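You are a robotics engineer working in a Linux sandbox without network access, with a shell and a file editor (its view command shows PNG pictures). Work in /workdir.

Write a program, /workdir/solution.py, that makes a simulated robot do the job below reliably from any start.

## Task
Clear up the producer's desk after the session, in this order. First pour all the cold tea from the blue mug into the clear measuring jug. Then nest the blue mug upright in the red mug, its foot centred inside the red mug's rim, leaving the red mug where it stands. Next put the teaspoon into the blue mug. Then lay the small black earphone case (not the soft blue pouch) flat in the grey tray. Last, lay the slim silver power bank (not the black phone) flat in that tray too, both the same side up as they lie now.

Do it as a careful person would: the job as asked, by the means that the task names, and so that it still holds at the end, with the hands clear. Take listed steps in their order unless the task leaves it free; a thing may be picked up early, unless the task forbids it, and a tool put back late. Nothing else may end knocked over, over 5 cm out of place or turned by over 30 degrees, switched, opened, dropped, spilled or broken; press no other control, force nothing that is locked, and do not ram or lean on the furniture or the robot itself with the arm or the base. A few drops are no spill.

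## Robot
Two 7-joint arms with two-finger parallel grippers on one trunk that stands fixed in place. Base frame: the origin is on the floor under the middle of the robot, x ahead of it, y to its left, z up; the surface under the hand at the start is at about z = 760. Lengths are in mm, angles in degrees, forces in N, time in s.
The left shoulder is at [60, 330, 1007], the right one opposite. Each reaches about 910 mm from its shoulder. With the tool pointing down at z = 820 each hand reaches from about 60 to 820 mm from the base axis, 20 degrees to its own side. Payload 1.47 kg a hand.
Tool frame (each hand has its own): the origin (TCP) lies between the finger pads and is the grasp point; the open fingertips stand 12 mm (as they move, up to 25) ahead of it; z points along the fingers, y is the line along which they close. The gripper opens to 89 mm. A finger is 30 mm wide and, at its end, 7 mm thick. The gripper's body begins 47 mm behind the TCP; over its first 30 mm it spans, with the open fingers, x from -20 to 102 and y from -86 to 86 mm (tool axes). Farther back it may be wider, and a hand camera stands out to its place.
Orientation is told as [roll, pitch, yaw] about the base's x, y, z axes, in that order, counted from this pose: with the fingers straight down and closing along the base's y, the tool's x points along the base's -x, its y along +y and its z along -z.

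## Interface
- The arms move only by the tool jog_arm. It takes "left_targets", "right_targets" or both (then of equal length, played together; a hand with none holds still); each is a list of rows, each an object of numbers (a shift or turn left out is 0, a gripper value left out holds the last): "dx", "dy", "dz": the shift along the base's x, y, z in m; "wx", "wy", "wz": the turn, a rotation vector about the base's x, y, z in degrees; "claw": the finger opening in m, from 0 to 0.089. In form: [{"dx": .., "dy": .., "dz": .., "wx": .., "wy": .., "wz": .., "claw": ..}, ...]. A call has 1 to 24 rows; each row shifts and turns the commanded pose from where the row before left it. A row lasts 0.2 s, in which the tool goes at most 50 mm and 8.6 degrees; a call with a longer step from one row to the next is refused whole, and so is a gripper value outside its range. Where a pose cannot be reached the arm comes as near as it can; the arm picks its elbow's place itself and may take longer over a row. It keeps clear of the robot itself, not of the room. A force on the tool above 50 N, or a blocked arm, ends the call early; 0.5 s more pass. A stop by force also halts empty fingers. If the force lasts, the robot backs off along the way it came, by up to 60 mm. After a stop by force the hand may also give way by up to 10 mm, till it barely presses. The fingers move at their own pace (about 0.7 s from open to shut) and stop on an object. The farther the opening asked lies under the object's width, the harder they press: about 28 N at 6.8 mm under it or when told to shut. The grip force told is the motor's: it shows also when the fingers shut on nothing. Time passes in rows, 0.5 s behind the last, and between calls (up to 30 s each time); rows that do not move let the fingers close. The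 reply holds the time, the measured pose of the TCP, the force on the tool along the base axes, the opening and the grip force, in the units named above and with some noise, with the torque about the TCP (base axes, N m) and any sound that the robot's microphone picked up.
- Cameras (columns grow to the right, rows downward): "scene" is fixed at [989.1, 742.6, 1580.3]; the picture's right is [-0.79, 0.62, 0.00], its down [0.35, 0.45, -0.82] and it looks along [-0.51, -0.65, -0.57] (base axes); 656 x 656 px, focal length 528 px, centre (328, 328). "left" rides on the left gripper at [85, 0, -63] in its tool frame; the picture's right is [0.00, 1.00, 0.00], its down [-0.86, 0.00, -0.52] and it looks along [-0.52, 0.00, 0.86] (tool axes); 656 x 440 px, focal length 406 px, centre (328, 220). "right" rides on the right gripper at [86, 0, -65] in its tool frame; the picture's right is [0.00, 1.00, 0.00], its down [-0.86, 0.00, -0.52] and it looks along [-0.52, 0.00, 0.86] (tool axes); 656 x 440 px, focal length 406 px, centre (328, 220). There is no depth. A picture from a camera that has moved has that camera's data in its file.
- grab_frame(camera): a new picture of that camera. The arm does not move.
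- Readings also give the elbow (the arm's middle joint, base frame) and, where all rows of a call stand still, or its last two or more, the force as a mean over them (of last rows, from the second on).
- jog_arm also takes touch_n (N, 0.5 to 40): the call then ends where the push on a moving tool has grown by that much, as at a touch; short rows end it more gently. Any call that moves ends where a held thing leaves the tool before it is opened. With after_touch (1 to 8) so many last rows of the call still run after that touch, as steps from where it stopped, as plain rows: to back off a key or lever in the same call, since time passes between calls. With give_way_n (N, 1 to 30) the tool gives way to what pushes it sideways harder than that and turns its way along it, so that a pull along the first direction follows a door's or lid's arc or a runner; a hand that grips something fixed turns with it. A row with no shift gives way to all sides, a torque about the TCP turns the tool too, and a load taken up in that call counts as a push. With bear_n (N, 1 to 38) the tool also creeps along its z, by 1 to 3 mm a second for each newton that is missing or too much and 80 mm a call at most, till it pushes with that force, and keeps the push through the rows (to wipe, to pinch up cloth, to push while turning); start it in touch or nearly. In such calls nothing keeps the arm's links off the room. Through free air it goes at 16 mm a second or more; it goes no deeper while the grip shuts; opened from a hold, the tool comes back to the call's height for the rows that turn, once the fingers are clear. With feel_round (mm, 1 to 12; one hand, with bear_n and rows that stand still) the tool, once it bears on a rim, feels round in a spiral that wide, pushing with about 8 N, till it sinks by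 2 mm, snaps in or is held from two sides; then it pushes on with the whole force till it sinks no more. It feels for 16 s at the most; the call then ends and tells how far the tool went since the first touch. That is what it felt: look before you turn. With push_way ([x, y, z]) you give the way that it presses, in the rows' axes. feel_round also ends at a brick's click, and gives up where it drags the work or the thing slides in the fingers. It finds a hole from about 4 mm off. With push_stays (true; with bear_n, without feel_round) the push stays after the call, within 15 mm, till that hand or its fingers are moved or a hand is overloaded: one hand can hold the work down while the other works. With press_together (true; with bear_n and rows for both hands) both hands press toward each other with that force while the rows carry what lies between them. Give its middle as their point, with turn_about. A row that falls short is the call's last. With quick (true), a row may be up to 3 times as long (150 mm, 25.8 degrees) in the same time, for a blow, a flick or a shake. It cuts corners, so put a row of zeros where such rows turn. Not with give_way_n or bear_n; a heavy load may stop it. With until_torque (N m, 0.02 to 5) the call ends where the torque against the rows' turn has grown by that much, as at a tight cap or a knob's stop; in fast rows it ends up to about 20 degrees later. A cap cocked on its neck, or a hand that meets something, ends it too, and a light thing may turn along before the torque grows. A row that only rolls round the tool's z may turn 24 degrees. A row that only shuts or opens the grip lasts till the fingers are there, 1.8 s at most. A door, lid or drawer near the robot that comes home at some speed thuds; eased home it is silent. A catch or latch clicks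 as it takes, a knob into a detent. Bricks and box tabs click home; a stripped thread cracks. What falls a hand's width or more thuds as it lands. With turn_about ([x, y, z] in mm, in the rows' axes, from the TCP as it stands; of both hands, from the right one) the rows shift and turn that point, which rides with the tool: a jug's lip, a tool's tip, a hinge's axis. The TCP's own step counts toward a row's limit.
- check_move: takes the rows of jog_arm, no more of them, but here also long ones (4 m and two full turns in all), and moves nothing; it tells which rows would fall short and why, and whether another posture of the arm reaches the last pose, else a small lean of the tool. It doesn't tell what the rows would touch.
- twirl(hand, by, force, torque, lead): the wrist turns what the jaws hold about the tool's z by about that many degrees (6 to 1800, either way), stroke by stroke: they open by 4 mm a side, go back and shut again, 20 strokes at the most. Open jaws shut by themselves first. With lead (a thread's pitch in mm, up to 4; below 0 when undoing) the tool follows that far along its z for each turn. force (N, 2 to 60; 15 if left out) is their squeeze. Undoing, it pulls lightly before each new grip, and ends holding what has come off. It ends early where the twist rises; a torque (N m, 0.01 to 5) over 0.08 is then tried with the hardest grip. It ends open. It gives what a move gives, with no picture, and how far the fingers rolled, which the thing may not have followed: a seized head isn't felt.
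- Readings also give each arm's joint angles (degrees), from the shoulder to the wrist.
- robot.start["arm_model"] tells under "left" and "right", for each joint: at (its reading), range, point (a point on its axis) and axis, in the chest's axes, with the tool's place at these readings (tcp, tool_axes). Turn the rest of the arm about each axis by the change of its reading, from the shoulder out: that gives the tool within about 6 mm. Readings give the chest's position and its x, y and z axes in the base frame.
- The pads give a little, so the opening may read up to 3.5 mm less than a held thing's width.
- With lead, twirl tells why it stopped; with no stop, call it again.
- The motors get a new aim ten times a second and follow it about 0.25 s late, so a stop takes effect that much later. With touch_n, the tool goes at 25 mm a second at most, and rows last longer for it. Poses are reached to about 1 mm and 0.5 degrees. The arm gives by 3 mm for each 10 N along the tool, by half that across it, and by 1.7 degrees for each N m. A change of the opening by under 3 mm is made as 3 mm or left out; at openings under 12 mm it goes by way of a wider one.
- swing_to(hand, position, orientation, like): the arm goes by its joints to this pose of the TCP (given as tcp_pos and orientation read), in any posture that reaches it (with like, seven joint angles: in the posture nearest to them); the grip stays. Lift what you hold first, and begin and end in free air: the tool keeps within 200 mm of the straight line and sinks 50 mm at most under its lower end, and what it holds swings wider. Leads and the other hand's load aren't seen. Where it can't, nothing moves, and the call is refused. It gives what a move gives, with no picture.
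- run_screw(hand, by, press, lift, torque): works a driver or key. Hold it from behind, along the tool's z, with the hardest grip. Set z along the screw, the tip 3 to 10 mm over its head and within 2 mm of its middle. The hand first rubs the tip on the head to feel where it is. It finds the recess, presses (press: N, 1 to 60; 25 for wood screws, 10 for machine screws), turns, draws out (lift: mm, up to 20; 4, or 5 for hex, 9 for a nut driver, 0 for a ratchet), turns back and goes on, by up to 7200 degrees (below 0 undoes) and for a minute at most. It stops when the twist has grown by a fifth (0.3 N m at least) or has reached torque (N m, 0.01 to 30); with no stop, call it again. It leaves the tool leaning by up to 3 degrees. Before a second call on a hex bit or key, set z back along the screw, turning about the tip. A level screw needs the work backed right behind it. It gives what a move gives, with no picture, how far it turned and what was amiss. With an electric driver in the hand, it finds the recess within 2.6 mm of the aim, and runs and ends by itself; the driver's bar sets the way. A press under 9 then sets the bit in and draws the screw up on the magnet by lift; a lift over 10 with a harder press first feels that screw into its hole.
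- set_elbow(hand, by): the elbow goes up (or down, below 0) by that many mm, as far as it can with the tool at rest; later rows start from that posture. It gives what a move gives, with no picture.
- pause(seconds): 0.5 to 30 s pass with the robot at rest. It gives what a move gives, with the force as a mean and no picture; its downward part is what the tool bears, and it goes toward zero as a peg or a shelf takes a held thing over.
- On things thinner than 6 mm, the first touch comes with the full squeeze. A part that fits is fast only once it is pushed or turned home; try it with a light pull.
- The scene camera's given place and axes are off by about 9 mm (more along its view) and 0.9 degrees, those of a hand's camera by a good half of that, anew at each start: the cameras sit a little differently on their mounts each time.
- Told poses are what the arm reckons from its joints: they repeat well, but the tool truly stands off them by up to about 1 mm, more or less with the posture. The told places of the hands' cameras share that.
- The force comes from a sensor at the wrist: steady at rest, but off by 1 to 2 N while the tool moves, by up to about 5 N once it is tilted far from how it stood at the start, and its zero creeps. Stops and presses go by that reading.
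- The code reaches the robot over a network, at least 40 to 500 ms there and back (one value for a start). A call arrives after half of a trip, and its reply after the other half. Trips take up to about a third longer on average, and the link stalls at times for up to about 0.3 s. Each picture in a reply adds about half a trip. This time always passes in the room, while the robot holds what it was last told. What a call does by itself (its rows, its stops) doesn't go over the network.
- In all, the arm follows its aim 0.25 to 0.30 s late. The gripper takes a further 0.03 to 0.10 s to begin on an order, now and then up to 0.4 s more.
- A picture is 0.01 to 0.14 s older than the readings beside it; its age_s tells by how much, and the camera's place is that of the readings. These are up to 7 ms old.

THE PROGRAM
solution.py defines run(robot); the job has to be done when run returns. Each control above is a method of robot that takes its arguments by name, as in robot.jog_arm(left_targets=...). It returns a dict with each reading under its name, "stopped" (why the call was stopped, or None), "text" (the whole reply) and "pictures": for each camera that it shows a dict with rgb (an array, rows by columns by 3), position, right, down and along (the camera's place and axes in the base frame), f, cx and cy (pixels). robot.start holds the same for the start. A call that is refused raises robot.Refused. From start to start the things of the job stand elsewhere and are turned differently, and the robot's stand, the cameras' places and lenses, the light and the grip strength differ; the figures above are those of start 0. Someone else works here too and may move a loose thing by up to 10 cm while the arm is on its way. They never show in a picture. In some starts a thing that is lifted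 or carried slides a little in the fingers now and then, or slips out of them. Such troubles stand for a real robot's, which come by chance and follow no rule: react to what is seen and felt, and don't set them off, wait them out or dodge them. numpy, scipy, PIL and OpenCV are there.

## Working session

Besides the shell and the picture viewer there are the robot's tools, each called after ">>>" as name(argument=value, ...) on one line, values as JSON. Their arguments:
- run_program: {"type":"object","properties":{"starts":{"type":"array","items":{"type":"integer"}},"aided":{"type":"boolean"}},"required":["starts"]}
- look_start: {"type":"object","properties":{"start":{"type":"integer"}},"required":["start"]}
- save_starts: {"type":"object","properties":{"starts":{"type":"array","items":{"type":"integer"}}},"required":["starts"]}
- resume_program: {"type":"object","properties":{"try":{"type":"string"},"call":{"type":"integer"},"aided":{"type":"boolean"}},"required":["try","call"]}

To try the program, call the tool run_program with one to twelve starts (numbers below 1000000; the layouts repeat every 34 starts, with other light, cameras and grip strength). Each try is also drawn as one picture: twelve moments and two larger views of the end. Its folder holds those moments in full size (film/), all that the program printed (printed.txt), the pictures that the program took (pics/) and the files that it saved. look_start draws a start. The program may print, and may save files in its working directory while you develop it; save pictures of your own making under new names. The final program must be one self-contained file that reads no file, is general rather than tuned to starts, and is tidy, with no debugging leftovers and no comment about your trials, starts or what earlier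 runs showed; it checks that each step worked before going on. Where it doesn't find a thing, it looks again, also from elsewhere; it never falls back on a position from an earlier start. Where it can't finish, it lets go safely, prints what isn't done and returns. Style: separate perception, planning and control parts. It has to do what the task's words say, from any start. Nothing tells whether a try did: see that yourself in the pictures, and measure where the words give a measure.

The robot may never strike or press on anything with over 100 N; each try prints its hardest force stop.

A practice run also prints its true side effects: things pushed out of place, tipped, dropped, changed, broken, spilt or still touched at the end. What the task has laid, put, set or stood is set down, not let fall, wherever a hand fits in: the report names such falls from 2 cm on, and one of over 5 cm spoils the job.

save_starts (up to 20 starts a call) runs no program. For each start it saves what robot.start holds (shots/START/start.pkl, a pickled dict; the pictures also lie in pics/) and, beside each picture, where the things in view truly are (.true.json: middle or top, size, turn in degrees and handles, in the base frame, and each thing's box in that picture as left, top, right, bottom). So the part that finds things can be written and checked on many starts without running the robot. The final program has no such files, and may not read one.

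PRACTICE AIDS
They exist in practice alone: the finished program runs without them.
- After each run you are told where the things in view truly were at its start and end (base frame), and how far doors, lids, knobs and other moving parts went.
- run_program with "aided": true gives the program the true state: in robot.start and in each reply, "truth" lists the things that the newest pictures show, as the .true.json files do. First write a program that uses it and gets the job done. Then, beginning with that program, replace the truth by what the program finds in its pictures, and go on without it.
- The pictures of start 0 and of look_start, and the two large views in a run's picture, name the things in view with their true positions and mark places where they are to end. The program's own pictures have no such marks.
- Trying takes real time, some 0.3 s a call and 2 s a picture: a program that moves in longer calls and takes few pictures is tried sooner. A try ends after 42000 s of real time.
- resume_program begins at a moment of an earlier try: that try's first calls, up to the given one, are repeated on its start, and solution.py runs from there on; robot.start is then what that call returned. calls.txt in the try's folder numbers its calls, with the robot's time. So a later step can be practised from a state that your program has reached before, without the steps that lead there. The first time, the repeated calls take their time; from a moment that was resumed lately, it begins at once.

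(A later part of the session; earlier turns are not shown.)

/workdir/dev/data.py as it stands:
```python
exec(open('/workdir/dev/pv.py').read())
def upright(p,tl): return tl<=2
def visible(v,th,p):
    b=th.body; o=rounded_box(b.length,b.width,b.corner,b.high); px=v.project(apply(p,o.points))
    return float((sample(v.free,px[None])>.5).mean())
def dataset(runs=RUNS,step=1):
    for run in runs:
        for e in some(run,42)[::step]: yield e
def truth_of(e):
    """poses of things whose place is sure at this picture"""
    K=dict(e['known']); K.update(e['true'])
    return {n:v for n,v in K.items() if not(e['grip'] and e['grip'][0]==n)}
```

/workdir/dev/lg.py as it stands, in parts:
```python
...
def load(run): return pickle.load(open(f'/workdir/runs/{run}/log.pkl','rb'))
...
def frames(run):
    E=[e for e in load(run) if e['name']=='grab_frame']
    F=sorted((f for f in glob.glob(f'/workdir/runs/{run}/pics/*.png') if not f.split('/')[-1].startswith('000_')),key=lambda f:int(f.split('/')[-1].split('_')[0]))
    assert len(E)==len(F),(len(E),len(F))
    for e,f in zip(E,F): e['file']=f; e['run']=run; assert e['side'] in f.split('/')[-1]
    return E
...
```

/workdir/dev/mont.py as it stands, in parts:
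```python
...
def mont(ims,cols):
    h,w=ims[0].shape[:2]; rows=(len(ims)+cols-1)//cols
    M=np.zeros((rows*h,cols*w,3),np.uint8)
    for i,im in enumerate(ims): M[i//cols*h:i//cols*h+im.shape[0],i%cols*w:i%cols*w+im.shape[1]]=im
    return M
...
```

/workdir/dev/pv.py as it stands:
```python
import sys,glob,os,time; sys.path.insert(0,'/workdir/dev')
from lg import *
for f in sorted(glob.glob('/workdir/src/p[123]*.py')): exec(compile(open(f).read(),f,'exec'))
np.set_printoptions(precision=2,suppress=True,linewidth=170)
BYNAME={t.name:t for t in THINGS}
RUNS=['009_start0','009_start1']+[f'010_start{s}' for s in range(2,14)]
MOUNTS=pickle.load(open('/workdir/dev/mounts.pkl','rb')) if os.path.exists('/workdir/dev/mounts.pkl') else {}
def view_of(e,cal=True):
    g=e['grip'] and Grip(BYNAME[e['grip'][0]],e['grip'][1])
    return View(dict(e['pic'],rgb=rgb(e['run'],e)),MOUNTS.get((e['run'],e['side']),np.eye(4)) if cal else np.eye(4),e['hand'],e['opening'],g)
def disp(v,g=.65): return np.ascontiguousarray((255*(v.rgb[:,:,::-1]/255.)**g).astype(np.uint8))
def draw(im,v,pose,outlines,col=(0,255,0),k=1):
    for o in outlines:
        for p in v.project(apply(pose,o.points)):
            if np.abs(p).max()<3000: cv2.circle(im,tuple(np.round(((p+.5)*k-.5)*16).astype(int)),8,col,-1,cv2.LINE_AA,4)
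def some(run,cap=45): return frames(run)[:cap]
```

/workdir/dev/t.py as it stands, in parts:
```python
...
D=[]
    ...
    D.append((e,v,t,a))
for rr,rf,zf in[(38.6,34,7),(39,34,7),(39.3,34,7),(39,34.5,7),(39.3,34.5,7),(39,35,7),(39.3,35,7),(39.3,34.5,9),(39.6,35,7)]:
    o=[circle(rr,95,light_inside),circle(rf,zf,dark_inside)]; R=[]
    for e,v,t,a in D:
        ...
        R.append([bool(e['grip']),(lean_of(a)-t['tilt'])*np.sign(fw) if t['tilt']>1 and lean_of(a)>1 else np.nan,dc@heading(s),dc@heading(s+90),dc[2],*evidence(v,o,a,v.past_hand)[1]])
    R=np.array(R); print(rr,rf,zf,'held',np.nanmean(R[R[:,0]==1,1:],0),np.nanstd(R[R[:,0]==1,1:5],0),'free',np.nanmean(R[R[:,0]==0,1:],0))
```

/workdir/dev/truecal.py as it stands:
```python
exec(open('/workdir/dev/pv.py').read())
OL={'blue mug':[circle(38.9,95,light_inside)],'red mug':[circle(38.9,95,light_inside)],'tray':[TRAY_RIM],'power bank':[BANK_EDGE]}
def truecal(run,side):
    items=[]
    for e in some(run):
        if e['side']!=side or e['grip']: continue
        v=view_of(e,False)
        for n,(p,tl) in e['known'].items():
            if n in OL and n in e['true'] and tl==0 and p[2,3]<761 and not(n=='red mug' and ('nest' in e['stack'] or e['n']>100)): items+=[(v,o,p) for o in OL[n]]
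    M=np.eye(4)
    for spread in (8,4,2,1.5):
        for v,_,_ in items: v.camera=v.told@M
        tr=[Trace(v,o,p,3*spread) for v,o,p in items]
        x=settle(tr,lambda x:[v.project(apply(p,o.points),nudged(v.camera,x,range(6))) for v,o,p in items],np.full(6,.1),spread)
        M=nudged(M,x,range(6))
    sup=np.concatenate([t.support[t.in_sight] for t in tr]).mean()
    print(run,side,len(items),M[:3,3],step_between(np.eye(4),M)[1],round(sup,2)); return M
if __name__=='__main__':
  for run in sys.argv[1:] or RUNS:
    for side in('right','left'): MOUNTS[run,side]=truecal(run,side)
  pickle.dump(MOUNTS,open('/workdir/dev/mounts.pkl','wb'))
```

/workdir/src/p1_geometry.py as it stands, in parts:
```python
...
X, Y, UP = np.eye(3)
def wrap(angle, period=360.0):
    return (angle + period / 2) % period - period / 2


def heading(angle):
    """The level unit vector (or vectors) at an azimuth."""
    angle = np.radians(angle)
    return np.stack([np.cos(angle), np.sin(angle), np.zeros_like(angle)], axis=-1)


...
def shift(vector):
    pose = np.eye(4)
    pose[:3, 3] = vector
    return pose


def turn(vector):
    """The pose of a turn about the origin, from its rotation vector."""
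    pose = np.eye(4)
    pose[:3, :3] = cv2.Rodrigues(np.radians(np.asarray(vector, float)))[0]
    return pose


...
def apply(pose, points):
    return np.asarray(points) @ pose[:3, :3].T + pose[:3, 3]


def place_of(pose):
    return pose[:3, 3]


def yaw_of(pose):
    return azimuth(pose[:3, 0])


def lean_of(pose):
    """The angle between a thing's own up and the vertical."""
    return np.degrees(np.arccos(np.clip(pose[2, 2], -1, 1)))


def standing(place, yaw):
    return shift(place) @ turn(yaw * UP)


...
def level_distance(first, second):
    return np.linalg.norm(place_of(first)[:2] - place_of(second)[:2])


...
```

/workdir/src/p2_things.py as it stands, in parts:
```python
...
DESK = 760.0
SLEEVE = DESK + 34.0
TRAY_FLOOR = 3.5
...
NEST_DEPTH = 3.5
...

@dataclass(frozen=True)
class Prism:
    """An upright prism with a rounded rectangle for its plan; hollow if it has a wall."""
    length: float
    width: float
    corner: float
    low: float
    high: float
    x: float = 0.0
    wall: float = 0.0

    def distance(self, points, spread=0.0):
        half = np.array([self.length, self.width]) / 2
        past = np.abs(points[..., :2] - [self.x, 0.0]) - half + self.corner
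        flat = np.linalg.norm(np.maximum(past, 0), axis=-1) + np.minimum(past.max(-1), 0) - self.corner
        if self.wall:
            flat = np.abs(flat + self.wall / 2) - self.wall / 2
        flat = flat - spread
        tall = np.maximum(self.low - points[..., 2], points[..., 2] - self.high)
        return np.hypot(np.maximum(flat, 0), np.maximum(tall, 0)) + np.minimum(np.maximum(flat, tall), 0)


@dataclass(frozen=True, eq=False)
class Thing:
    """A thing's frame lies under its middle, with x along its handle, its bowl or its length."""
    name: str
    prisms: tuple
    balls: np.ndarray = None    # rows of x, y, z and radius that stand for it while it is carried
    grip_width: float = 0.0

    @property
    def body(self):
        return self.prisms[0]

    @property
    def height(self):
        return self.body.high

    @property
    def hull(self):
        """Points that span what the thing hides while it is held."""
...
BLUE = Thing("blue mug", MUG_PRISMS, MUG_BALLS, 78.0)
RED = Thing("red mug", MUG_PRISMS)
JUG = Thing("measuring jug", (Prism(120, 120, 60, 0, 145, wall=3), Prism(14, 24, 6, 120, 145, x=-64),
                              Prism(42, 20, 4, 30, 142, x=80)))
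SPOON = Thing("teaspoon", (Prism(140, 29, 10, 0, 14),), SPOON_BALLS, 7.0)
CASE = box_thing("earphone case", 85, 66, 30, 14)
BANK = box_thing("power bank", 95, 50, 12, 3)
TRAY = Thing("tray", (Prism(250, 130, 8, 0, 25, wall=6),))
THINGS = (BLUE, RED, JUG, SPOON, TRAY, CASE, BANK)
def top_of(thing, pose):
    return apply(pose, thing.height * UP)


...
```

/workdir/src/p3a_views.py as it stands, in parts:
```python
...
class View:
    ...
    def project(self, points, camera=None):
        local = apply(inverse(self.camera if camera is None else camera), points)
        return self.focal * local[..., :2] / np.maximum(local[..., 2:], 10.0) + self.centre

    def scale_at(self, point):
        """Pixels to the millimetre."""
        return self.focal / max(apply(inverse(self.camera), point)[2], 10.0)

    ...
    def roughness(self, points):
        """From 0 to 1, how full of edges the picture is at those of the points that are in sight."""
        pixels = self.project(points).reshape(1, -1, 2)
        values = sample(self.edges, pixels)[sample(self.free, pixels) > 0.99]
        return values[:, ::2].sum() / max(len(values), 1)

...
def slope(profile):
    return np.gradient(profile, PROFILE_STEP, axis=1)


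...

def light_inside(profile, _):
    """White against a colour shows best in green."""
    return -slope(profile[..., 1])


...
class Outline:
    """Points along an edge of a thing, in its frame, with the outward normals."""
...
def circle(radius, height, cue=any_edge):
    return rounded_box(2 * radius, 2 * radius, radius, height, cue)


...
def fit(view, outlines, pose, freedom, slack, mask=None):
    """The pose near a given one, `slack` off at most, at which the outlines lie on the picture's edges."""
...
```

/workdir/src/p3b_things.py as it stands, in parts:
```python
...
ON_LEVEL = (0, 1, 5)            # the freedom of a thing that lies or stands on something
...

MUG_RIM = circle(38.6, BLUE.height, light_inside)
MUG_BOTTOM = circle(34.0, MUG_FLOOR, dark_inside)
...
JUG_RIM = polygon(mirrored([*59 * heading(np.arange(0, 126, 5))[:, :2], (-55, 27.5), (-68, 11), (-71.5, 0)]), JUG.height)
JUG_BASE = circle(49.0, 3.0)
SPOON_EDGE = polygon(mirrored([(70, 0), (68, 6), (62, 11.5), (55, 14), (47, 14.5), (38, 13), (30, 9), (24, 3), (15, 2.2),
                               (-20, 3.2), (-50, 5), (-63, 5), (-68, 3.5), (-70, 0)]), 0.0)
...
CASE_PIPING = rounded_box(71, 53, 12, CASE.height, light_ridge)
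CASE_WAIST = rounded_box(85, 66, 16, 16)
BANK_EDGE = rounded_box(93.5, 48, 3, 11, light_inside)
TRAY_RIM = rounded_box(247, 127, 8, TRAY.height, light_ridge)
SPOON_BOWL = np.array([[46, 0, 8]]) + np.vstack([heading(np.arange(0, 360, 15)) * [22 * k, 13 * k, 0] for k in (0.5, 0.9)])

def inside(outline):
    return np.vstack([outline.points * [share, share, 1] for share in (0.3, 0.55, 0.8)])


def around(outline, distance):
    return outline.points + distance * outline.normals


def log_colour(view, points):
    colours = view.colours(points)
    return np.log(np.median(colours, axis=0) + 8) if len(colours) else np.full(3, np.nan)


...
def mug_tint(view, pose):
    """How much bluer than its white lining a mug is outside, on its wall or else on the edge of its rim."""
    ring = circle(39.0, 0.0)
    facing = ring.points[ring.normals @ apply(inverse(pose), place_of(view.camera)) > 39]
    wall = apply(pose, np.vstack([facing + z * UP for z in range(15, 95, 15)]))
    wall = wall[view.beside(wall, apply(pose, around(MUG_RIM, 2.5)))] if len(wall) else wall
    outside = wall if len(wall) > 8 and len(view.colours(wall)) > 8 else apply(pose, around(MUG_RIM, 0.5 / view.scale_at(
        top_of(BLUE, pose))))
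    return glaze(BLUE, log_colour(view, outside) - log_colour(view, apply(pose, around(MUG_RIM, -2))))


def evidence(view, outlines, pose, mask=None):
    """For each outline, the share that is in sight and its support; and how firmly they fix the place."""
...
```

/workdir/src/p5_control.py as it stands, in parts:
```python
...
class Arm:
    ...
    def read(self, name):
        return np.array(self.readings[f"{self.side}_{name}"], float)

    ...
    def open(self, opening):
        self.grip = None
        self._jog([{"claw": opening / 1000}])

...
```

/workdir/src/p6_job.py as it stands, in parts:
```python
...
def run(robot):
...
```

```bash
cd /workdir && python - <<'E'
s=open('dev/t.py').read()
s=s.replace("for rr,rf,zf in[(38.6,34,7),(39,34,7),(39.3,34,7),(39,34.5,7),(39.3,34.5,7),(39,35,7),(39.3,35,7),(39.3,34.5,9),(39.6,35,7)]:","for rr,zr,rf,zf in[(39.3,93,34,7),(39.3,93,34.5,7),(39.3,95,33,10),(39.3,95,33.5,7),(39.3,95,35,2),(39,95,35,4),(39.6,95,34,7),(39.6,93,34.5,5),(40,93,34.5,5)]:").replace("circle(rr,95,","circle(rr,zr,").replace("print(rr,","print(rr,zr,")
open('dev/t.py','w').write(s+'''
ims=[]
for e,v,t,a in D[3:6]+D[-3:-2]:
    im=cv2.resize(disp(v),None,fx=1.3,fy=1.3); draw(im,v,a,[MUG_RIM,MUG_BOTTOM],k=1.3); ims.append(im[150:])
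cv2.imwrite('dev/v.png',mont(ims,2))
''')
E
python dev/t.py
```

```text
39.3 93 34 7 held [ 0.82  0.24 -0.24  2.15  0.85  0.79] [0.24 1.07 1.12 0.65] free [ 0.68  0.05 -0.01  1.59  0.87  0.82]
39.3 93 34.5 7 held [ 1.38  0.4  -0.45 -0.52  0.82  0.8 ] [0.3  1.12 1.23 0.73] free [ 0.61  0.04 -0.02  0.84  0.86  0.75]
39.3 95 33 10 held [-0.08  0.08 -0.24  3.65  0.83  0.79] [0.32 0.98 1.11 0.62] free [0.71 0.07 0.07 1.32 0.86 0.67]
39.3 95 33.5 7 held [ 0.15 -0.18 -0.25  4.09  0.82  0.79] [0.36 1.01 1.11 0.63] free [ 1.09 -0.15  0.04  0.92  0.86  0.69]
39.3 95 35 2 held [ 1.13 -0.3  -0.3   1.93  0.86  0.8 ] [0.36 1.08 1.09 0.67] free [ 1.12 -0.26 -0.03 -0.5   0.87  0.82]
39 95 35 4 held [ 1.53  0.13 -0.31  0.12  0.84  0.79] [0.28 1.09 1.17 0.87] free [ 0.97 -0.03 -0.02  0.08  0.86  0.77]
39.6 95 34 7 held [ 0.5  -0.16 -0.28  1.73  0.86  0.8 ] [0.31 1.02 1.1  0.59] free [ 1.02 -0.27  0.   -1.07  0.87  0.77]
39.6 93 34.5 5 held [ 0.93 -0.03 -0.24  1.64  0.85  0.79] [0.26 1.1  1.1  0.7 ] free [ 0.76 -0.18 -0.01  0.28  0.87  0.82]
40 93 34.5 5 held [ 0.67 -0.26 -0.29  1.54  0.86  0.8 ] [0.25 1.09 1.08 0.65] free [ 0.73 -0.37 -0.05 -0.93  0.87  0.82]
```

View /workdir/dev/v.png

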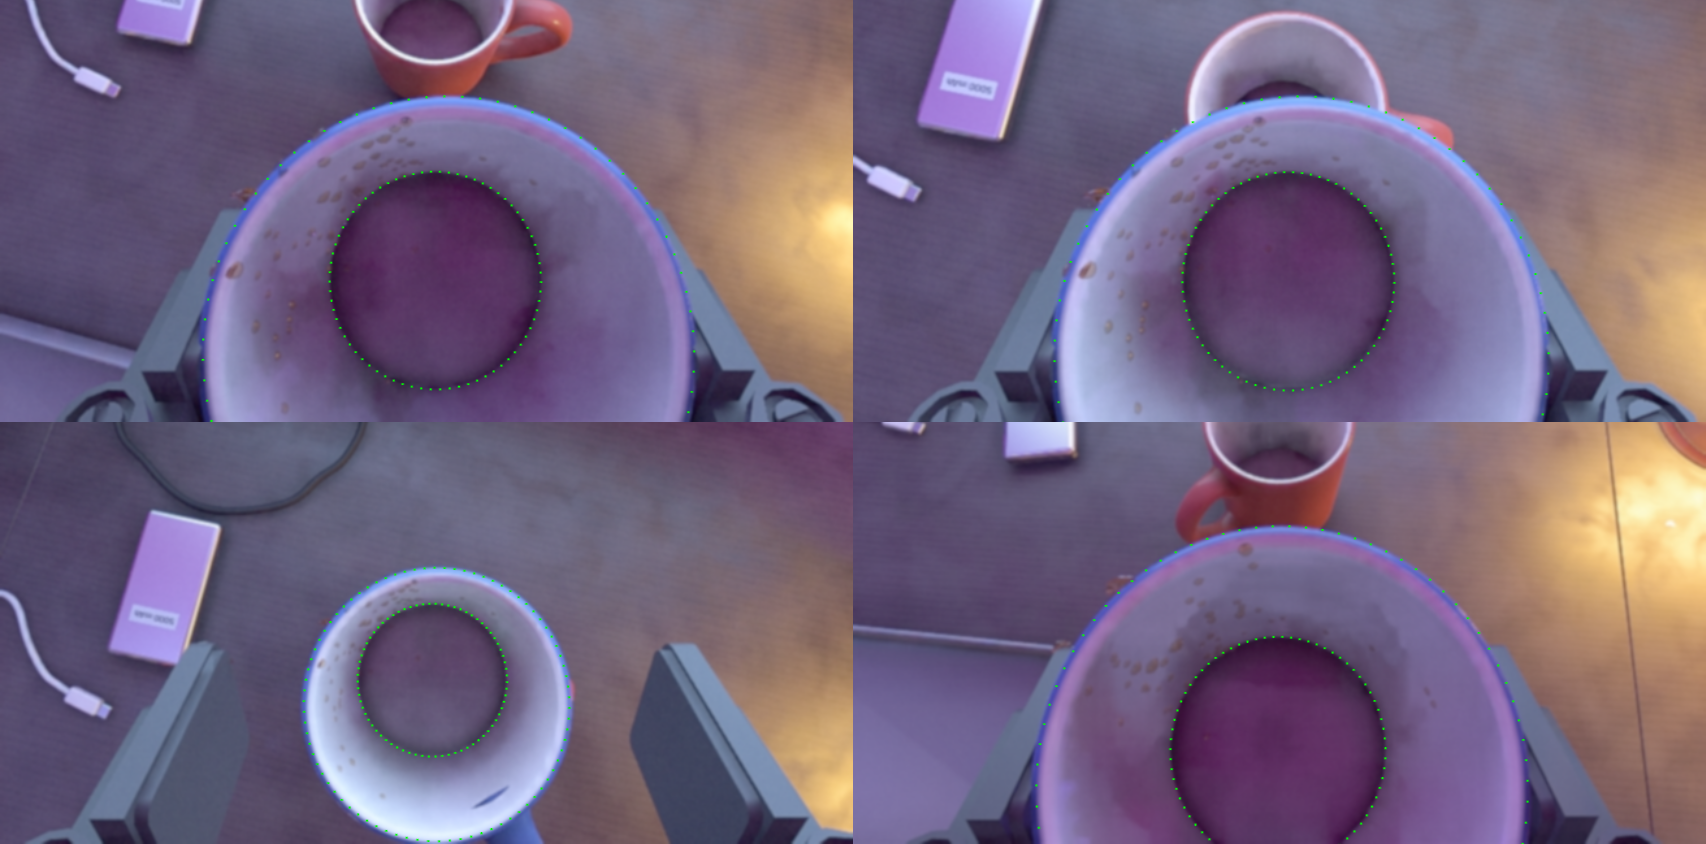

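```bash
cd /workdir && python - <<'E'
s=open('/workdir/src/p3b_things.py').read()
s=s.replace("MUG_RIM = circle(38.6, BLUE.height, light_inside)","MUG_RIM = circle(39.3, BLUE.height - 1, light_inside)")
s=s.replace("""apply(pose, around(MUG_RIM, 0.5 / view.scale_at(
        top_of(BLUE, pose))))""","""apply(pose, MUG_RIM.points)""").replace("around(MUG_RIM, -2))))","around(MUG_RIM, -3))))")
s+='''

@dataclass(frozen=True)
class Looks:
    """How a thing shows: its outlines, the yaws worth trying, and the least support that a find needs."""
    outlines: tuple
    yaws: range
    support: float
    in_sight: float = 0.7       # the least share of the first outline that has to be in sight


MUG_LOOKS = Looks((MUG_RIM,), range(1), 0.66, 0.6)
LOOKS = {BLUE: MUG_LOOKS, RED: MUG_LOOKS,
         JUG: Looks((JUG_RIM, JUG_BASE), range(0, 360, 20), 0.42),
         SPOON: Looks((SPOON_EDGE,), range(0, 360, 5), 0.55, 0.8),
         CASE: Looks((CASE_PIPING, CASE_WAIST), range(0, 180, 6), 0.42, 0.85),
         BANK: Looks((BANK_EDGE,), range(0, 180, 6), 0.66, 0.85),
         TRAY: Looks((TRAY_RIM,), range(0, 180, 3), 0.6, 0.3)}
NESTED = DESK + RED.height - NEST_DEPTH
LEVELS = {BLUE: (DESK, NESTED), CASE: (SLEEVE, DESK + TRAY_FLOOR), BANK: (DESK + 1,)}
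AS_EXPECTED = 12.0


def plausible(view, thing, pose):
    """Whether colour and texture fit the thing, besides its outline."""
    if thing in (BLUE, RED):
        tint = mug_tint(view, pose)
        return tint > 0.03 if thing is BLUE else tint < -0.06
    outline = LOOKS[thing].outlines[0]
    if thing is SPOON:
        return view.roughness(apply(pose, SPOON_BOWL)) > view.roughness(apply(pose, around(outline, 7))) + 0.38
    if thing is JUG:
        return True
    lighter = np.mean(log_colour(view, apply(pose, inside(outline))) - log_colour(view, apply(pose, around(outline, 13))))
    if thing is BANK:
        return lighter > 0.25
    return thing is TRAY or lighter < 0.15 and view.roughness(apply(pose, inside(outline))) < 0.2


def sightings(view, thing, before):
    """Pairs of a support and a pose, for all the places where the view seems to show the thing."""
    looks = LOOKS[thing]
    seeds = [seed for level in LEVELS.get(thing, (DESK,)) for seed in search(view, looks.outlines, level, looks.yaws, 5)]
    if before is not None and lean_of(before) < 10:
        level = min(LEVELS.get(thing, (DESK,)), key=lambda level: abs(level - before[2, 3]))
        seeds.append(standing([*place_of(before)[:2], level], yaw_of(before)))
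    for seed in seeds:
        pose = fit(view, looks.outlines, seed, ON_LEVEL, 5)
        in_sight, support, firmness = evidence(view, looks.outlines, pose)
        expected = before is not None and np.linalg.norm(place_of(pose) - place_of(before)) < AS_EXPECTED
        support = 0.6 * support[in_sight > 0.25].min(initial=support[0]) + 0.4 * support[in_sight > 0.25].max(initial=0)
        LAST.append((pose, in_sight, support, firmness, expected))
        support += 0.08 * expected
        if (in_sight[0] > looks.in_sight * (0.7 if expected else 1.0) and support > looks.support and firmness > 7
                and (expected and thing in (BLUE, RED) or plausible(view, thing, pose))):
            yield support, pose
LAST = []


def find(view, thing, world):
    """The thing's pose as the view shows it, or None."""
    before = world.get(thing)
    _, pose = max(sightings(view, thing, before), key=lambda sighting: sighting[0], default=(0, None))
    return pose
'''
open('/workdir/src/p3b_things.py','w').write(s)
E
cat > dev/evalfind.py <<'E'
exec(open('/workdir/dev/data.py').read())
part=int(sys.argv[1]); only=[t for t in THINGS if len(sys.argv)<3 or any(k in t.name for k in sys.argv[2].split(','))]
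rng=np.random.default_rng(0); out=[]
_search=search
for e in dataset(RUNS[part::2]):
    v=view_of(e); K=truth_of(e); cache={}
    def search(view,ol,level,yaws,count):
        k=(id(ol),level)
        if k not in cache: cache[k]=_search(view,ol,level,yaws,count)
        return cache[k]
    for t in only:
        if e['grip'] and e['grip'][0]==t.name: continue
        p,tl=K.get(t.name,(None,0)); vis=visible(v,t,p) if p is not None else 0
        if t is RED and 'blue mug' in K and K['blue mug'][0][2,3]>800: vis=0
        for mode in 'ABC' if vis>.1 else 'A':
            W={} if mode=='A' else {t:shift((3 if mode=='B' else rng.uniform(20,100))*heading(rng.uniform(0,360)))@p@turn(rng.normal()*(1 if mode=='B' else 8)*UP)}
            LAST.clear(); q=find(v,t,W); l=[x for x in LAST if q is not None and level_distance(x[0],q)<1e-6] or [x for x in LAST if p is not None and level_distance(x[0],p)<6]
            out.append(dict(run=e['run'],n=e['n'],stack=e['stack'],thing=t.name,mode=mode,true=p,tilt=tl,vis=vis,pose=q,info=max(l,key=lambda x:x[2]) if l else None,scale=v.scale_at(place_of(p)) if p is not None else 0))
pickle.dump(out,open(f'/workdir/dev/ev{part}.pkl','wb'))
E
cat > dev/report.py <<'E'
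exec(open('/workdir/dev/data.py').read())
O=[o for p in(0,1) for o in pickle.load(open(f'/workdir/dev/ev{p}.pkl','rb'))]
def err(o):
    if o['true'] is None: return 999,0
    d=place_of(o['pose'])-place_of(o['true']); n=o['thing']
    return np.hypot(np.linalg.norm(d[:2]),max(abs(d[2])-4,0)),abs(wrap(yaw_of(o['pose'])-yaw_of(o['true']),360 if n in('teaspoon','blue mug') else 180))*(n not in('measuring jug','red mug') and (n!='blue mug' or 'H' in sys.argv))
def line(o): i=o['info']; return f"{o['run'][9:]}:{o['n']}{o['mode']} {o['stack'][-1][:4]} v{o['vis']:.2f} t{o['tilt']} "+(f"s{i[1][0]:.2f} u{i[2]:.2f} f{i[3]:.0f}" if i else '-')
if __name__=='__main__':
  for n in dict.fromkeys(o['thing'] for o in O):
    Q=[o for o in O if o['thing']==n]; F=[o for o in Q if o['pose'] is not None]
    bad=[o for o in F if o['tilt']<5 and (err(o)[0]>6 or err(o)[1]>8)]; ok=np.array([err(o) for o in F if err(o)[0]<=6])
    miss=[o for o in Q if o['pose'] is None and o['vis']>.9 and o['tilt']<5]
    print(f"== {n}: found {len(F)} bad {len(bad)} miss {len(miss)}",np.percentile(ok,[50,90,99],axis=0).round(1).T.tolist())
    seen=set()
    for tag,L in(('BAD',bad),('MISS',miss)):
        L=[o for o in L if (k:=(tag,o['run'],o['n'])) not in seen and not seen.add(k)]
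        for o in L[:12]: print('  ',tag,line(o),np.round(err(o)) if tag=='BAD' else '')
E
export OMP_NUM_THREADS=1 OPENBLAS_NUM_THREADS=1; time (python dev/evalfind.py 0 & python dev/evalfind.py 1; wait); python dev/report.py
```

```text
== blue mug: found 526 bad 0 miss 0 [[1.2, 3.0, 4.8], [0.0, 0.0, 0.0]]
== red mug: found 276 bad 2 miss 0 [[1.5, 2.6, 3.0], [0.0, 0.0, 0.0]]
   BAD 0:82A surv v0.00 t0 s0.71 u0.74 f18 [333.   0.]
   BAD 11:91A surv v0.00 t0 s1.00 u0.70 f27 [290.   0.]
== measuring jug: found 245 bad 20 miss 0 [[1.6, 2.9, 4.4], [0.0, 0.0, 0.0]]
   BAD 0:4A surv v0.66 t0 s0.90 u0.42 f46 [312.   0.]
   BAD 0:26A surv v0.66 t0 s0.90 u0.43 f45 [312.   0.]
   BAD 2:35A cali v0.37 t0 s1.00 u0.45 f53 [264.   0.]
   BAD 6:19A cali v0.40 t0 s1.00 u0.43 f54 [203.   0.]
   BAD 12:107A surv v0.30 t0 s1.00 u0.43 f49 [390.   0.]
   BAD 7:88A conf v0.00 t0 s0.76 u0.42 f44 [278.   0.]
   BAD 11:9A surv v0.00 t0 s1.00 u0.42 f51 [315.   0.]
   BAD 11:86A conf v0.00 t0 s0.73 u0.42 f40 [338.   0.]
   BAD 13:4A surv v0.50 t0 s1.00 u0.46 f55 [375.   0.]
   BAD 13:51A surv v0.51 t0 s1.00 u0.44 f53 [375.   0.]
== teaspoon: found 356 bad 0 miss 21 [[1.3, 2.7, 4.0], [0.3, 0.8, 1.4]]
   MISS 12:26A cali v1.00 t1 - 
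   MISS 3:13A surv v0.96 t0 s0.95 u0.68 f5 
   MISS 3:16A surv v1.00 t0 s1.00 u0.68 f6 
   MISS 3:117A conf v0.94 t0 s0.97 u0.68 f6 
   MISS 3:120A conf v1.00 t0 s1.00 u0.68 f6 
   MISS 5:9A surv v0.94 t0 - 
   MISS 5:96A conf v0.94 t0 - 
== tray: found 793 bad 23 miss 0 [[0.6, 1.8, 3.3], [0.1, 0.4, 0.7]]
   BAD 0:178A appr v0.27 t0 s0.43 u0.63 f13 [22.  0.]
   BAD 0:189A conf v0.43 t0 s0.43 u0.65 f18 [10.  0.]
   BAD 2:6A surv v0.44 t0 s0.64 u0.62 f31 [105.   1.]
   BAD 2:143A surv v0.44 t0 s0.64 u0.62 f31 [105.   1.]
   BAD 2:153A surv v0.00 t0 s0.50 u0.62 f12 [710.  15.]
   BAD 12:113B conf v0.52 t0 s0.49 u0.55 f32 [8. 4.]
   BAD 1:188A conf v0.31 t0 s0.42 u0.63 f7 [36.  0.]
   BAD 5:55A appr v0.08 t0 s0.45 u0.62 f13 [777.  15.]
   BAD 5:201A conf v0.32 t0 s0.43 u0.68 f10 [27.  0.]
   BAD 9:40A conf v0.31 t0 s0.31 u0.71 f22 [85. 90.]
   BAD 11:236A conf v0.33 t0 s0.45 u0.73 f11 [27.  0.]
== earphone case: found 237 bad 18 miss 56 [[1.8, 3.6, 4.8], [0.5, 1.5, 3.9]]
   BAD 2:28A surv v0.84 t0 s0.88 u0.60 f35 [29.  0.]
   BAD 2:143A surv v1.00 t0 s1.00 u0.55 f39 [27.  1.]
   BAD 2:164A surv v0.85 t0 s0.88 u0.60 f35 [29.  0.]
   BAD 10:6A surv v1.00 t0 s1.00 u0.52 f42 [28.  0.]
   BAD 12:6A surv v1.00 t0 s1.00 u0.49 f35 [27.  2.]
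   BAD 12:146A surv v1.00 t0 s1.00 u0.55 f37 [31.  1.]
   MISS 6:175A surv v1.00 t0 s1.00 u0.63 f46 
   MISS 8:6A surv v1.00 t0 s1.00 u0.46 f39 
   MISS 8:166A surv v1.00 t0 s1.00 u0.43 f39 
   MISS 8:171A conf v1.00 t0 s1.00 u0.40 f31 
   MISS 8:174A conf v1.00 t0 s1.00 u0.38 f24 
   MISS 12:220A surv v1.00 t0 s1.00 u0.61 f49 
   MISS 1:132A conf v1.00 t0 s1.00 u0.42 f30 
   MISS 3:154A conf v1.00 t0 s1.00 u0.42 f33 
   MISS 3:157A conf v1.00 t0 s1.00 u0.38 f25 
   MISS 7:146A surv v1.00 t0 s1.00 u0.47 f34 
   MISS 7:163A surv v1.00 t0 s1.00 u0.51 f34 
   MISS 7:174A surv v1.00 t0 s1.00 u0.47 f35 
== power bank: found 584 bad 3 miss 6 [[1.5, 2.2, 3.5], [0.3, 0.6, 0.9]]
   BAD 1:46A appr v0.00 t0 s1.00 u0.66 f28 [631.  17.]
   BAD 11:155A appr v0.00 t0 s0.93 u0.74 f13 [486.   1.]
   BAD 11:192A appr v0.00 t0 s0.93 u0.73 f12 [486.   1.]
   MISS 0:189A conf v1.00 t0 s1.00 u0.63 f19 
   MISS 6:206A conf v1.00 t0 s1.00 u0.63 f19 
   MISS 9:201A conf v1.00 t0 s1.00 u0.58 f17 
real	6m29.842s
user	12m2.692s
sys	0m17.675s
```

```bash
cd /workdir && cat > dev/tiles.py <<'E'
exec(open('/workdir/dev/report.py').read().split("if __name__")[0])
FR={(e['run'],e['n']):e for r in dict.fromkeys(o['run'] for o in O) for e in frames(r)}
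def tile(run,n,t,p,txt='',size=180):
    v=view_of(FR[run,n]); ol=LOOKS[t].outlines; r=t.body.length*.62+25+25*(t is JUG); ctr=apply(p,np.mean([o.points.mean(0) for o in ol],0)); q=v.project(ctr); k=size/2/r/v.scale_at(ctr)
    A=np.array([[k,0,size/2-k*q[0]],[0,k,size/2-k*q[1]]]); im=cv2.warpAffine(disp(v),A,(size,size),flags=cv2.INTER_CUBIC)
    for o in ol:
        for u in v.project(apply(p,o.points[::3])): cv2.circle(im,tuple(np.round(A@[*u,1]).clip(-999,999).astype(int)),0,(0,255,0),-1)
    cv2.putText(im,f"{run[9:]}:{n} {txt}",(2,10),0,.35,(0,255,255)); return im
if __name__=='__main__':
    ims=[]; seen=set(); cnt={}
    for o in O:
        t=BYNAME[o['thing']]; bad=o['pose'] is not None and o['tilt']<5 and (err(o)[0]>6 or err(o)[1]>8); miss=o['pose'] is None and o['vis']>.9 and o['tilt']<5
        k=(o['run'],o['n'],t.name,bad)
        if (bad or miss) and k not in seen and cnt.setdefault((t,bad),0)<7:
            seen.add(k); cnt[t,bad]+=1; ims.append((t.name,bad,tile(o['run'],o['n'],t,o['pose'] if bad else o['info'][0] if o['info'] else o['true'],('BAD ' if bad else 'MISS ')+o['mode']+(' %.2f'%o['info'][2] if o['info'] else ''))))
    cv2.imwrite('/workdir/dev/v.png',mont([i[2] for i in sorted(ims,key=lambda i:i[:2])],9))
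E
python dev/tiles.py
```

```text
(no output)
```

View /workdir/dev/v.png

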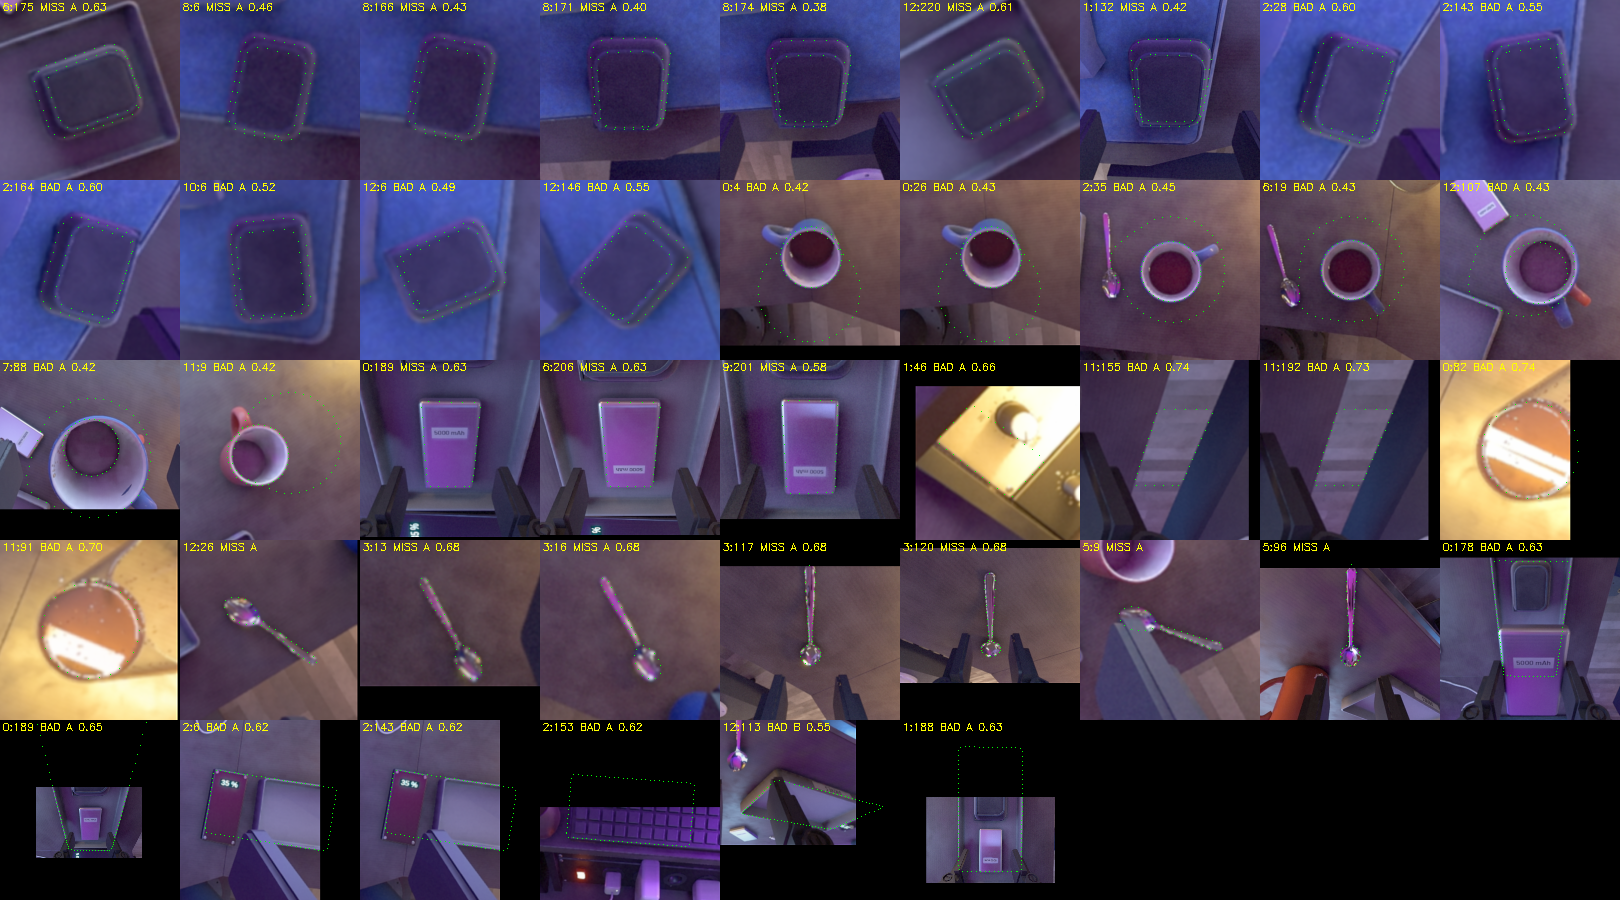

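```bash
cd /workdir && python - <<'E'
s=open('/workdir/src/p3a_views.py').read()
s=s.replace('''def light_inside(profile, _):
    """White against a colour shows best in green."""
    return -slope(profile[..., 1])
''','''def white_inside(profile, _):
    """White against red or blue shows best in green."""
    return -slope(profile[..., 1])


def light_inside(profile, _):
    return -slope(profile).min(axis=-1)
''')
open('/workdir/src/p3a_views.py','w').write(s)
s=open('/workdir/src/p3b_things.py').read()
s=s.replace("BLUE.height - 1, light_inside","BLUE.height - 1, white_inside")
s=s.replace('''

def inside(outline):''','''SPOON_HALO = Outline(SPOON_EDGE.points[::2] + 9 * SPOON_EDGE.normals[::2], np.tile(X, (len(SPOON_EDGE.points[::2]), 1)))
BANK_LABEL = np.array([[x, y, BANK.height] for x in (17, 20.5, 24) for y in range(-12, 13, 3)], float)


def inside(outline):''')
a=s.index("@dataclass(frozen=True)\nclass Looks"); s=s[:a]+'''@dataclass(frozen=True)
class Looks:
    """How a thing shows, and the least that a find needs."""
    outlines: tuple
    yaws: range
    support: float
    in_sight: float             # of the first outline
    firmness: float = 7.0
    levels: tuple = (DESK,)
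    halo: tuple = ()            # outlines that only steer the search, away from long straight edges


NESTED = DESK + RED.height - NEST_DEPTH
LOOKS = {BLUE: Looks((MUG_RIM,), range(1), 0.68, 0.6, levels=(DESK, NESTED)),
         RED: Looks((MUG_RIM,), range(1), 0.68, 0.6),
         JUG: Looks((JUG_RIM, JUG_BASE), range(0, 360, 20), 0.40, 0.7),
         SPOON: Looks((SPOON_EDGE,), range(0, 360, 5), 0.55, 0.8, 3.0, halo=(SPOON_HALO,)),
         CASE: Looks((CASE_PIPING, CASE_WAIST), range(0, 180, 6), 0.36, 0.85, levels=(SLEEVE, DESK + 2)),
         BANK: Looks((BANK_EDGE,), range(0, 180, 6), 0.66, 0.85, levels=(DESK + 1,)),
         TRAY: Looks((TRAY_RIM,), range(0, 180, 3), 0.64, 0.3, 19.0)}
AS_EXPECTED = 12.0


def plausible(view, thing, pose):
    """Whether colour and texture fit the thing, besides its outline."""
    outline = LOOKS[thing].outlines[0]
    if thing in (BLUE, RED):
        tint = mug_tint(view, pose)
        return tint > 0.03 if thing is BLUE else tint < -0.06
    if thing is SPOON:
        return view.roughness(apply(pose, SPOON_BOWL)) > view.roughness(apply(pose, around(outline, 7))) + 0.38
    if thing is BANK:
        plain, label = sorted(view.roughness(apply(pose, BANK_LABEL * [end, 1, 1])) for end in (-1, 1))
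        return label > plain + 0.3
    if thing is CASE:
        lid, beside = (log_colour(view, apply(pose, points)) for points in (inside(outline), around(outline, 15)))
        return np.mean(lid - beside) < 0.2 and view.roughness(apply(pose, inside(outline))) < 0.28
    return True


def sightings(view, thing, before):
    """Pairs of a merit and a pose, for all the places where the view seems to show the thing."""
    looks = LOOKS[thing]
    seeds = [seed for level in looks.levels for seed in search(view, looks.outlines + looks.halo, level, looks.yaws, 6)]
    usual = looks.levels[0]
    if before is not None:
        usual = min(looks.levels, key=lambda level: abs(level - before[2, 3]))
        seeds.append(standing([*place_of(before)[:2], usual], yaw_of(before)))
    for seed in seeds:
        pose = fit(view, looks.outlines, seed, ON_LEVEL, 5)
        in_sight, support, firmness = evidence(view, looks.outlines, pose)
        expected = before is not None and np.linalg.norm(place_of(pose) - place_of(before)) < AS_EXPECTED
        support = np.percentile(support[in_sight >= min(in_sight[0], 0.25)], 25)
        LAST.append((pose, in_sight, support, firmness, expected))
        merit = support - looks.support + 0.06 * expected
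        if (merit > 0 and in_sight[0] > looks.in_sight * (0.7 if expected else 1.0) and firmness > looks.firmness
                and (expected and thing in (BLUE, RED) or plausible(view, thing, pose))):
            yield merit + 0.12 * (abs(pose[2, 3] - usual) < 1) + 0.2 * in_sight[0], pose
LAST = []


def find(view, thing, world):
    """The thing's pose as the view shows it, or None."""
    before = world.get(thing)
    _, pose = max(sightings(view, thing, before), key=lambda sighting: sighting[0], default=(0, None))
    return pose
'''
open('/workdir/src/p3b_things.py','w').write(s)
s=open('/workdir/dev/evalfind.py').read().replace("k=(id(ol),level)","k=(id(ol[0]),level)"); open('/workdir/dev/evalfind.py','w').write(s)
s=open('/workdir/dev/report.py').read().replace("    seen=set()\n","    u=np.array([[o['info'][2],o['info'][3]] for o in F if err(o)[0]<=6 and o['info']]); print('   true support/firm',np.percentile(u,[0,2,10,50],axis=0).round(2).T.tolist()); seen=set()\n"); open('/workdir/dev/report.py','w').write(s)
E
sed -i 's/95,light_inside/95,white_inside/g' dev/truecal.py
export OMP_NUM_THREADS=1 OPENBLAS_NUM_THREADS=1; time (python dev/evalfind.py 0 jug,spoon,case,bank,tray & python dev/evalfind.py 1 jug,spoon,case,bank,tray; wait); python dev/report.py; python dev/tiles.py
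```

```text
== measuring jug: found 226 bad 0 miss 0 [[1.6, 2.9, 4.4], [0.0, 0.0, 0.0]]
   true support/firm [[0.4, 0.42, 0.52, 0.62], [34.18, 40.63, 45.46, 60.23]]
== teaspoon: found 444 bad 0 miss 7 [[1.4, 2.9, 4.4], [0.3, 1.0, 10.8]]
   true support/firm [[0.55, 0.57, 0.68, 0.75], [3.01, 3.64, 5.81, 8.42]]
   MISS 12:26A cali v1.00 t1 - 
   MISS 5:9A surv v0.94 t0 - 
   MISS 13:4A surv v1.00 t0 - 
== tray: found 719 bad 3 miss 0 [[0.6, 1.6, 3.1], [0.1, 0.3, 0.7]]
   true support/firm [[0.58, 0.64, 0.68, 0.78], [19.12, 21.12, 27.38, 54.09]]
   BAD 1:46A appr v0.00 t0 s0.34 u0.72 f20 [786.  15.]
   BAD 9:40A conf v0.31 t0 s0.31 u0.71 f22 [85. 90.]
== earphone case: found 296 bad 19 miss 10 [[2.1, 3.7, 5.0], [0.5, 2.0, 3.9]]
   true support/firm [[0.3, 0.36, 0.41, 0.52], [17.35, 24.21, 29.48, 38.56]]
   BAD 0:157A surv v1.00 t0 s1.00 u0.53 f37 [27.  0.]
   BAD 6:175A surv v1.00 t0 s1.00 u0.56 f46 [29.  1.]
   BAD 10:32A surv v0.00 t0 s1.00 u0.43 f38 [861.  10.]
   BAD 10:57A surv v0.00 t0 s1.00 u0.39 f41 [864.  11.]
   BAD 12:183A surv v1.00 t0 s1.00 u0.53 f40 [27.  0.]
   BAD 12:220A surv v1.00 t0 s1.00 u0.53 f38 [27.  0.]
   BAD 3:182A surv v1.00 t0 s1.00 u0.46 f39 [28.  1.]
   BAD 5:4A surv v0.00 t0 s1.00 u0.39 f41 [855.  29.]
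   BAD 5:38A surv v0.00 t0 s1.00 u0.39 f40 [855.  30.]
   BAD 5:170A surv v1.00 t0 s1.00 u0.48 f35 [27.  1.]
   BAD 7:4A surv v0.00 t0 s1.00 u0.40 f41 [863.  71.]
   BAD 7:39A surv v0.00 t0 s1.00 u0.40 f40 [862.  71.]
   MISS 3:157A conf v1.00 t0 s1.00 u0.36 f25 
   MISS 9:6A surv v1.00 t0 s1.00 u0.31 f29 
   MISS 9:126A surv v1.00 t0 s1.00 u0.30 f28 
   MISS 9:143A surv v1.00 t0 s1.00 u0.33 f30 
   MISS 9:151A conf v1.00 t0 s1.00 u0.35 f19 
== power bank: found 580 bad 0 miss 10 [[1.3, 2.3, 3.5], [0.3, 0.6, 1.0]]
   true support/firm [[0.65, 0.71, 0.81, 0.89], [13.79, 15.49, 21.06, 27.63]]
   MISS 1:162A conf v1.00 t0 s1.00 u0.65 f19 
   MISS 1:188A conf v1.00 t0 s1.00 u0.80 f24 
   MISS 5:201A conf v1.00 t0 s1.00 u0.82 f26 
   MISS 9:201A conf v1.00 t0 s1.00 u0.65 f21 
real	6m20.321s
user	11m40.045s
sys	0m17.703s
```

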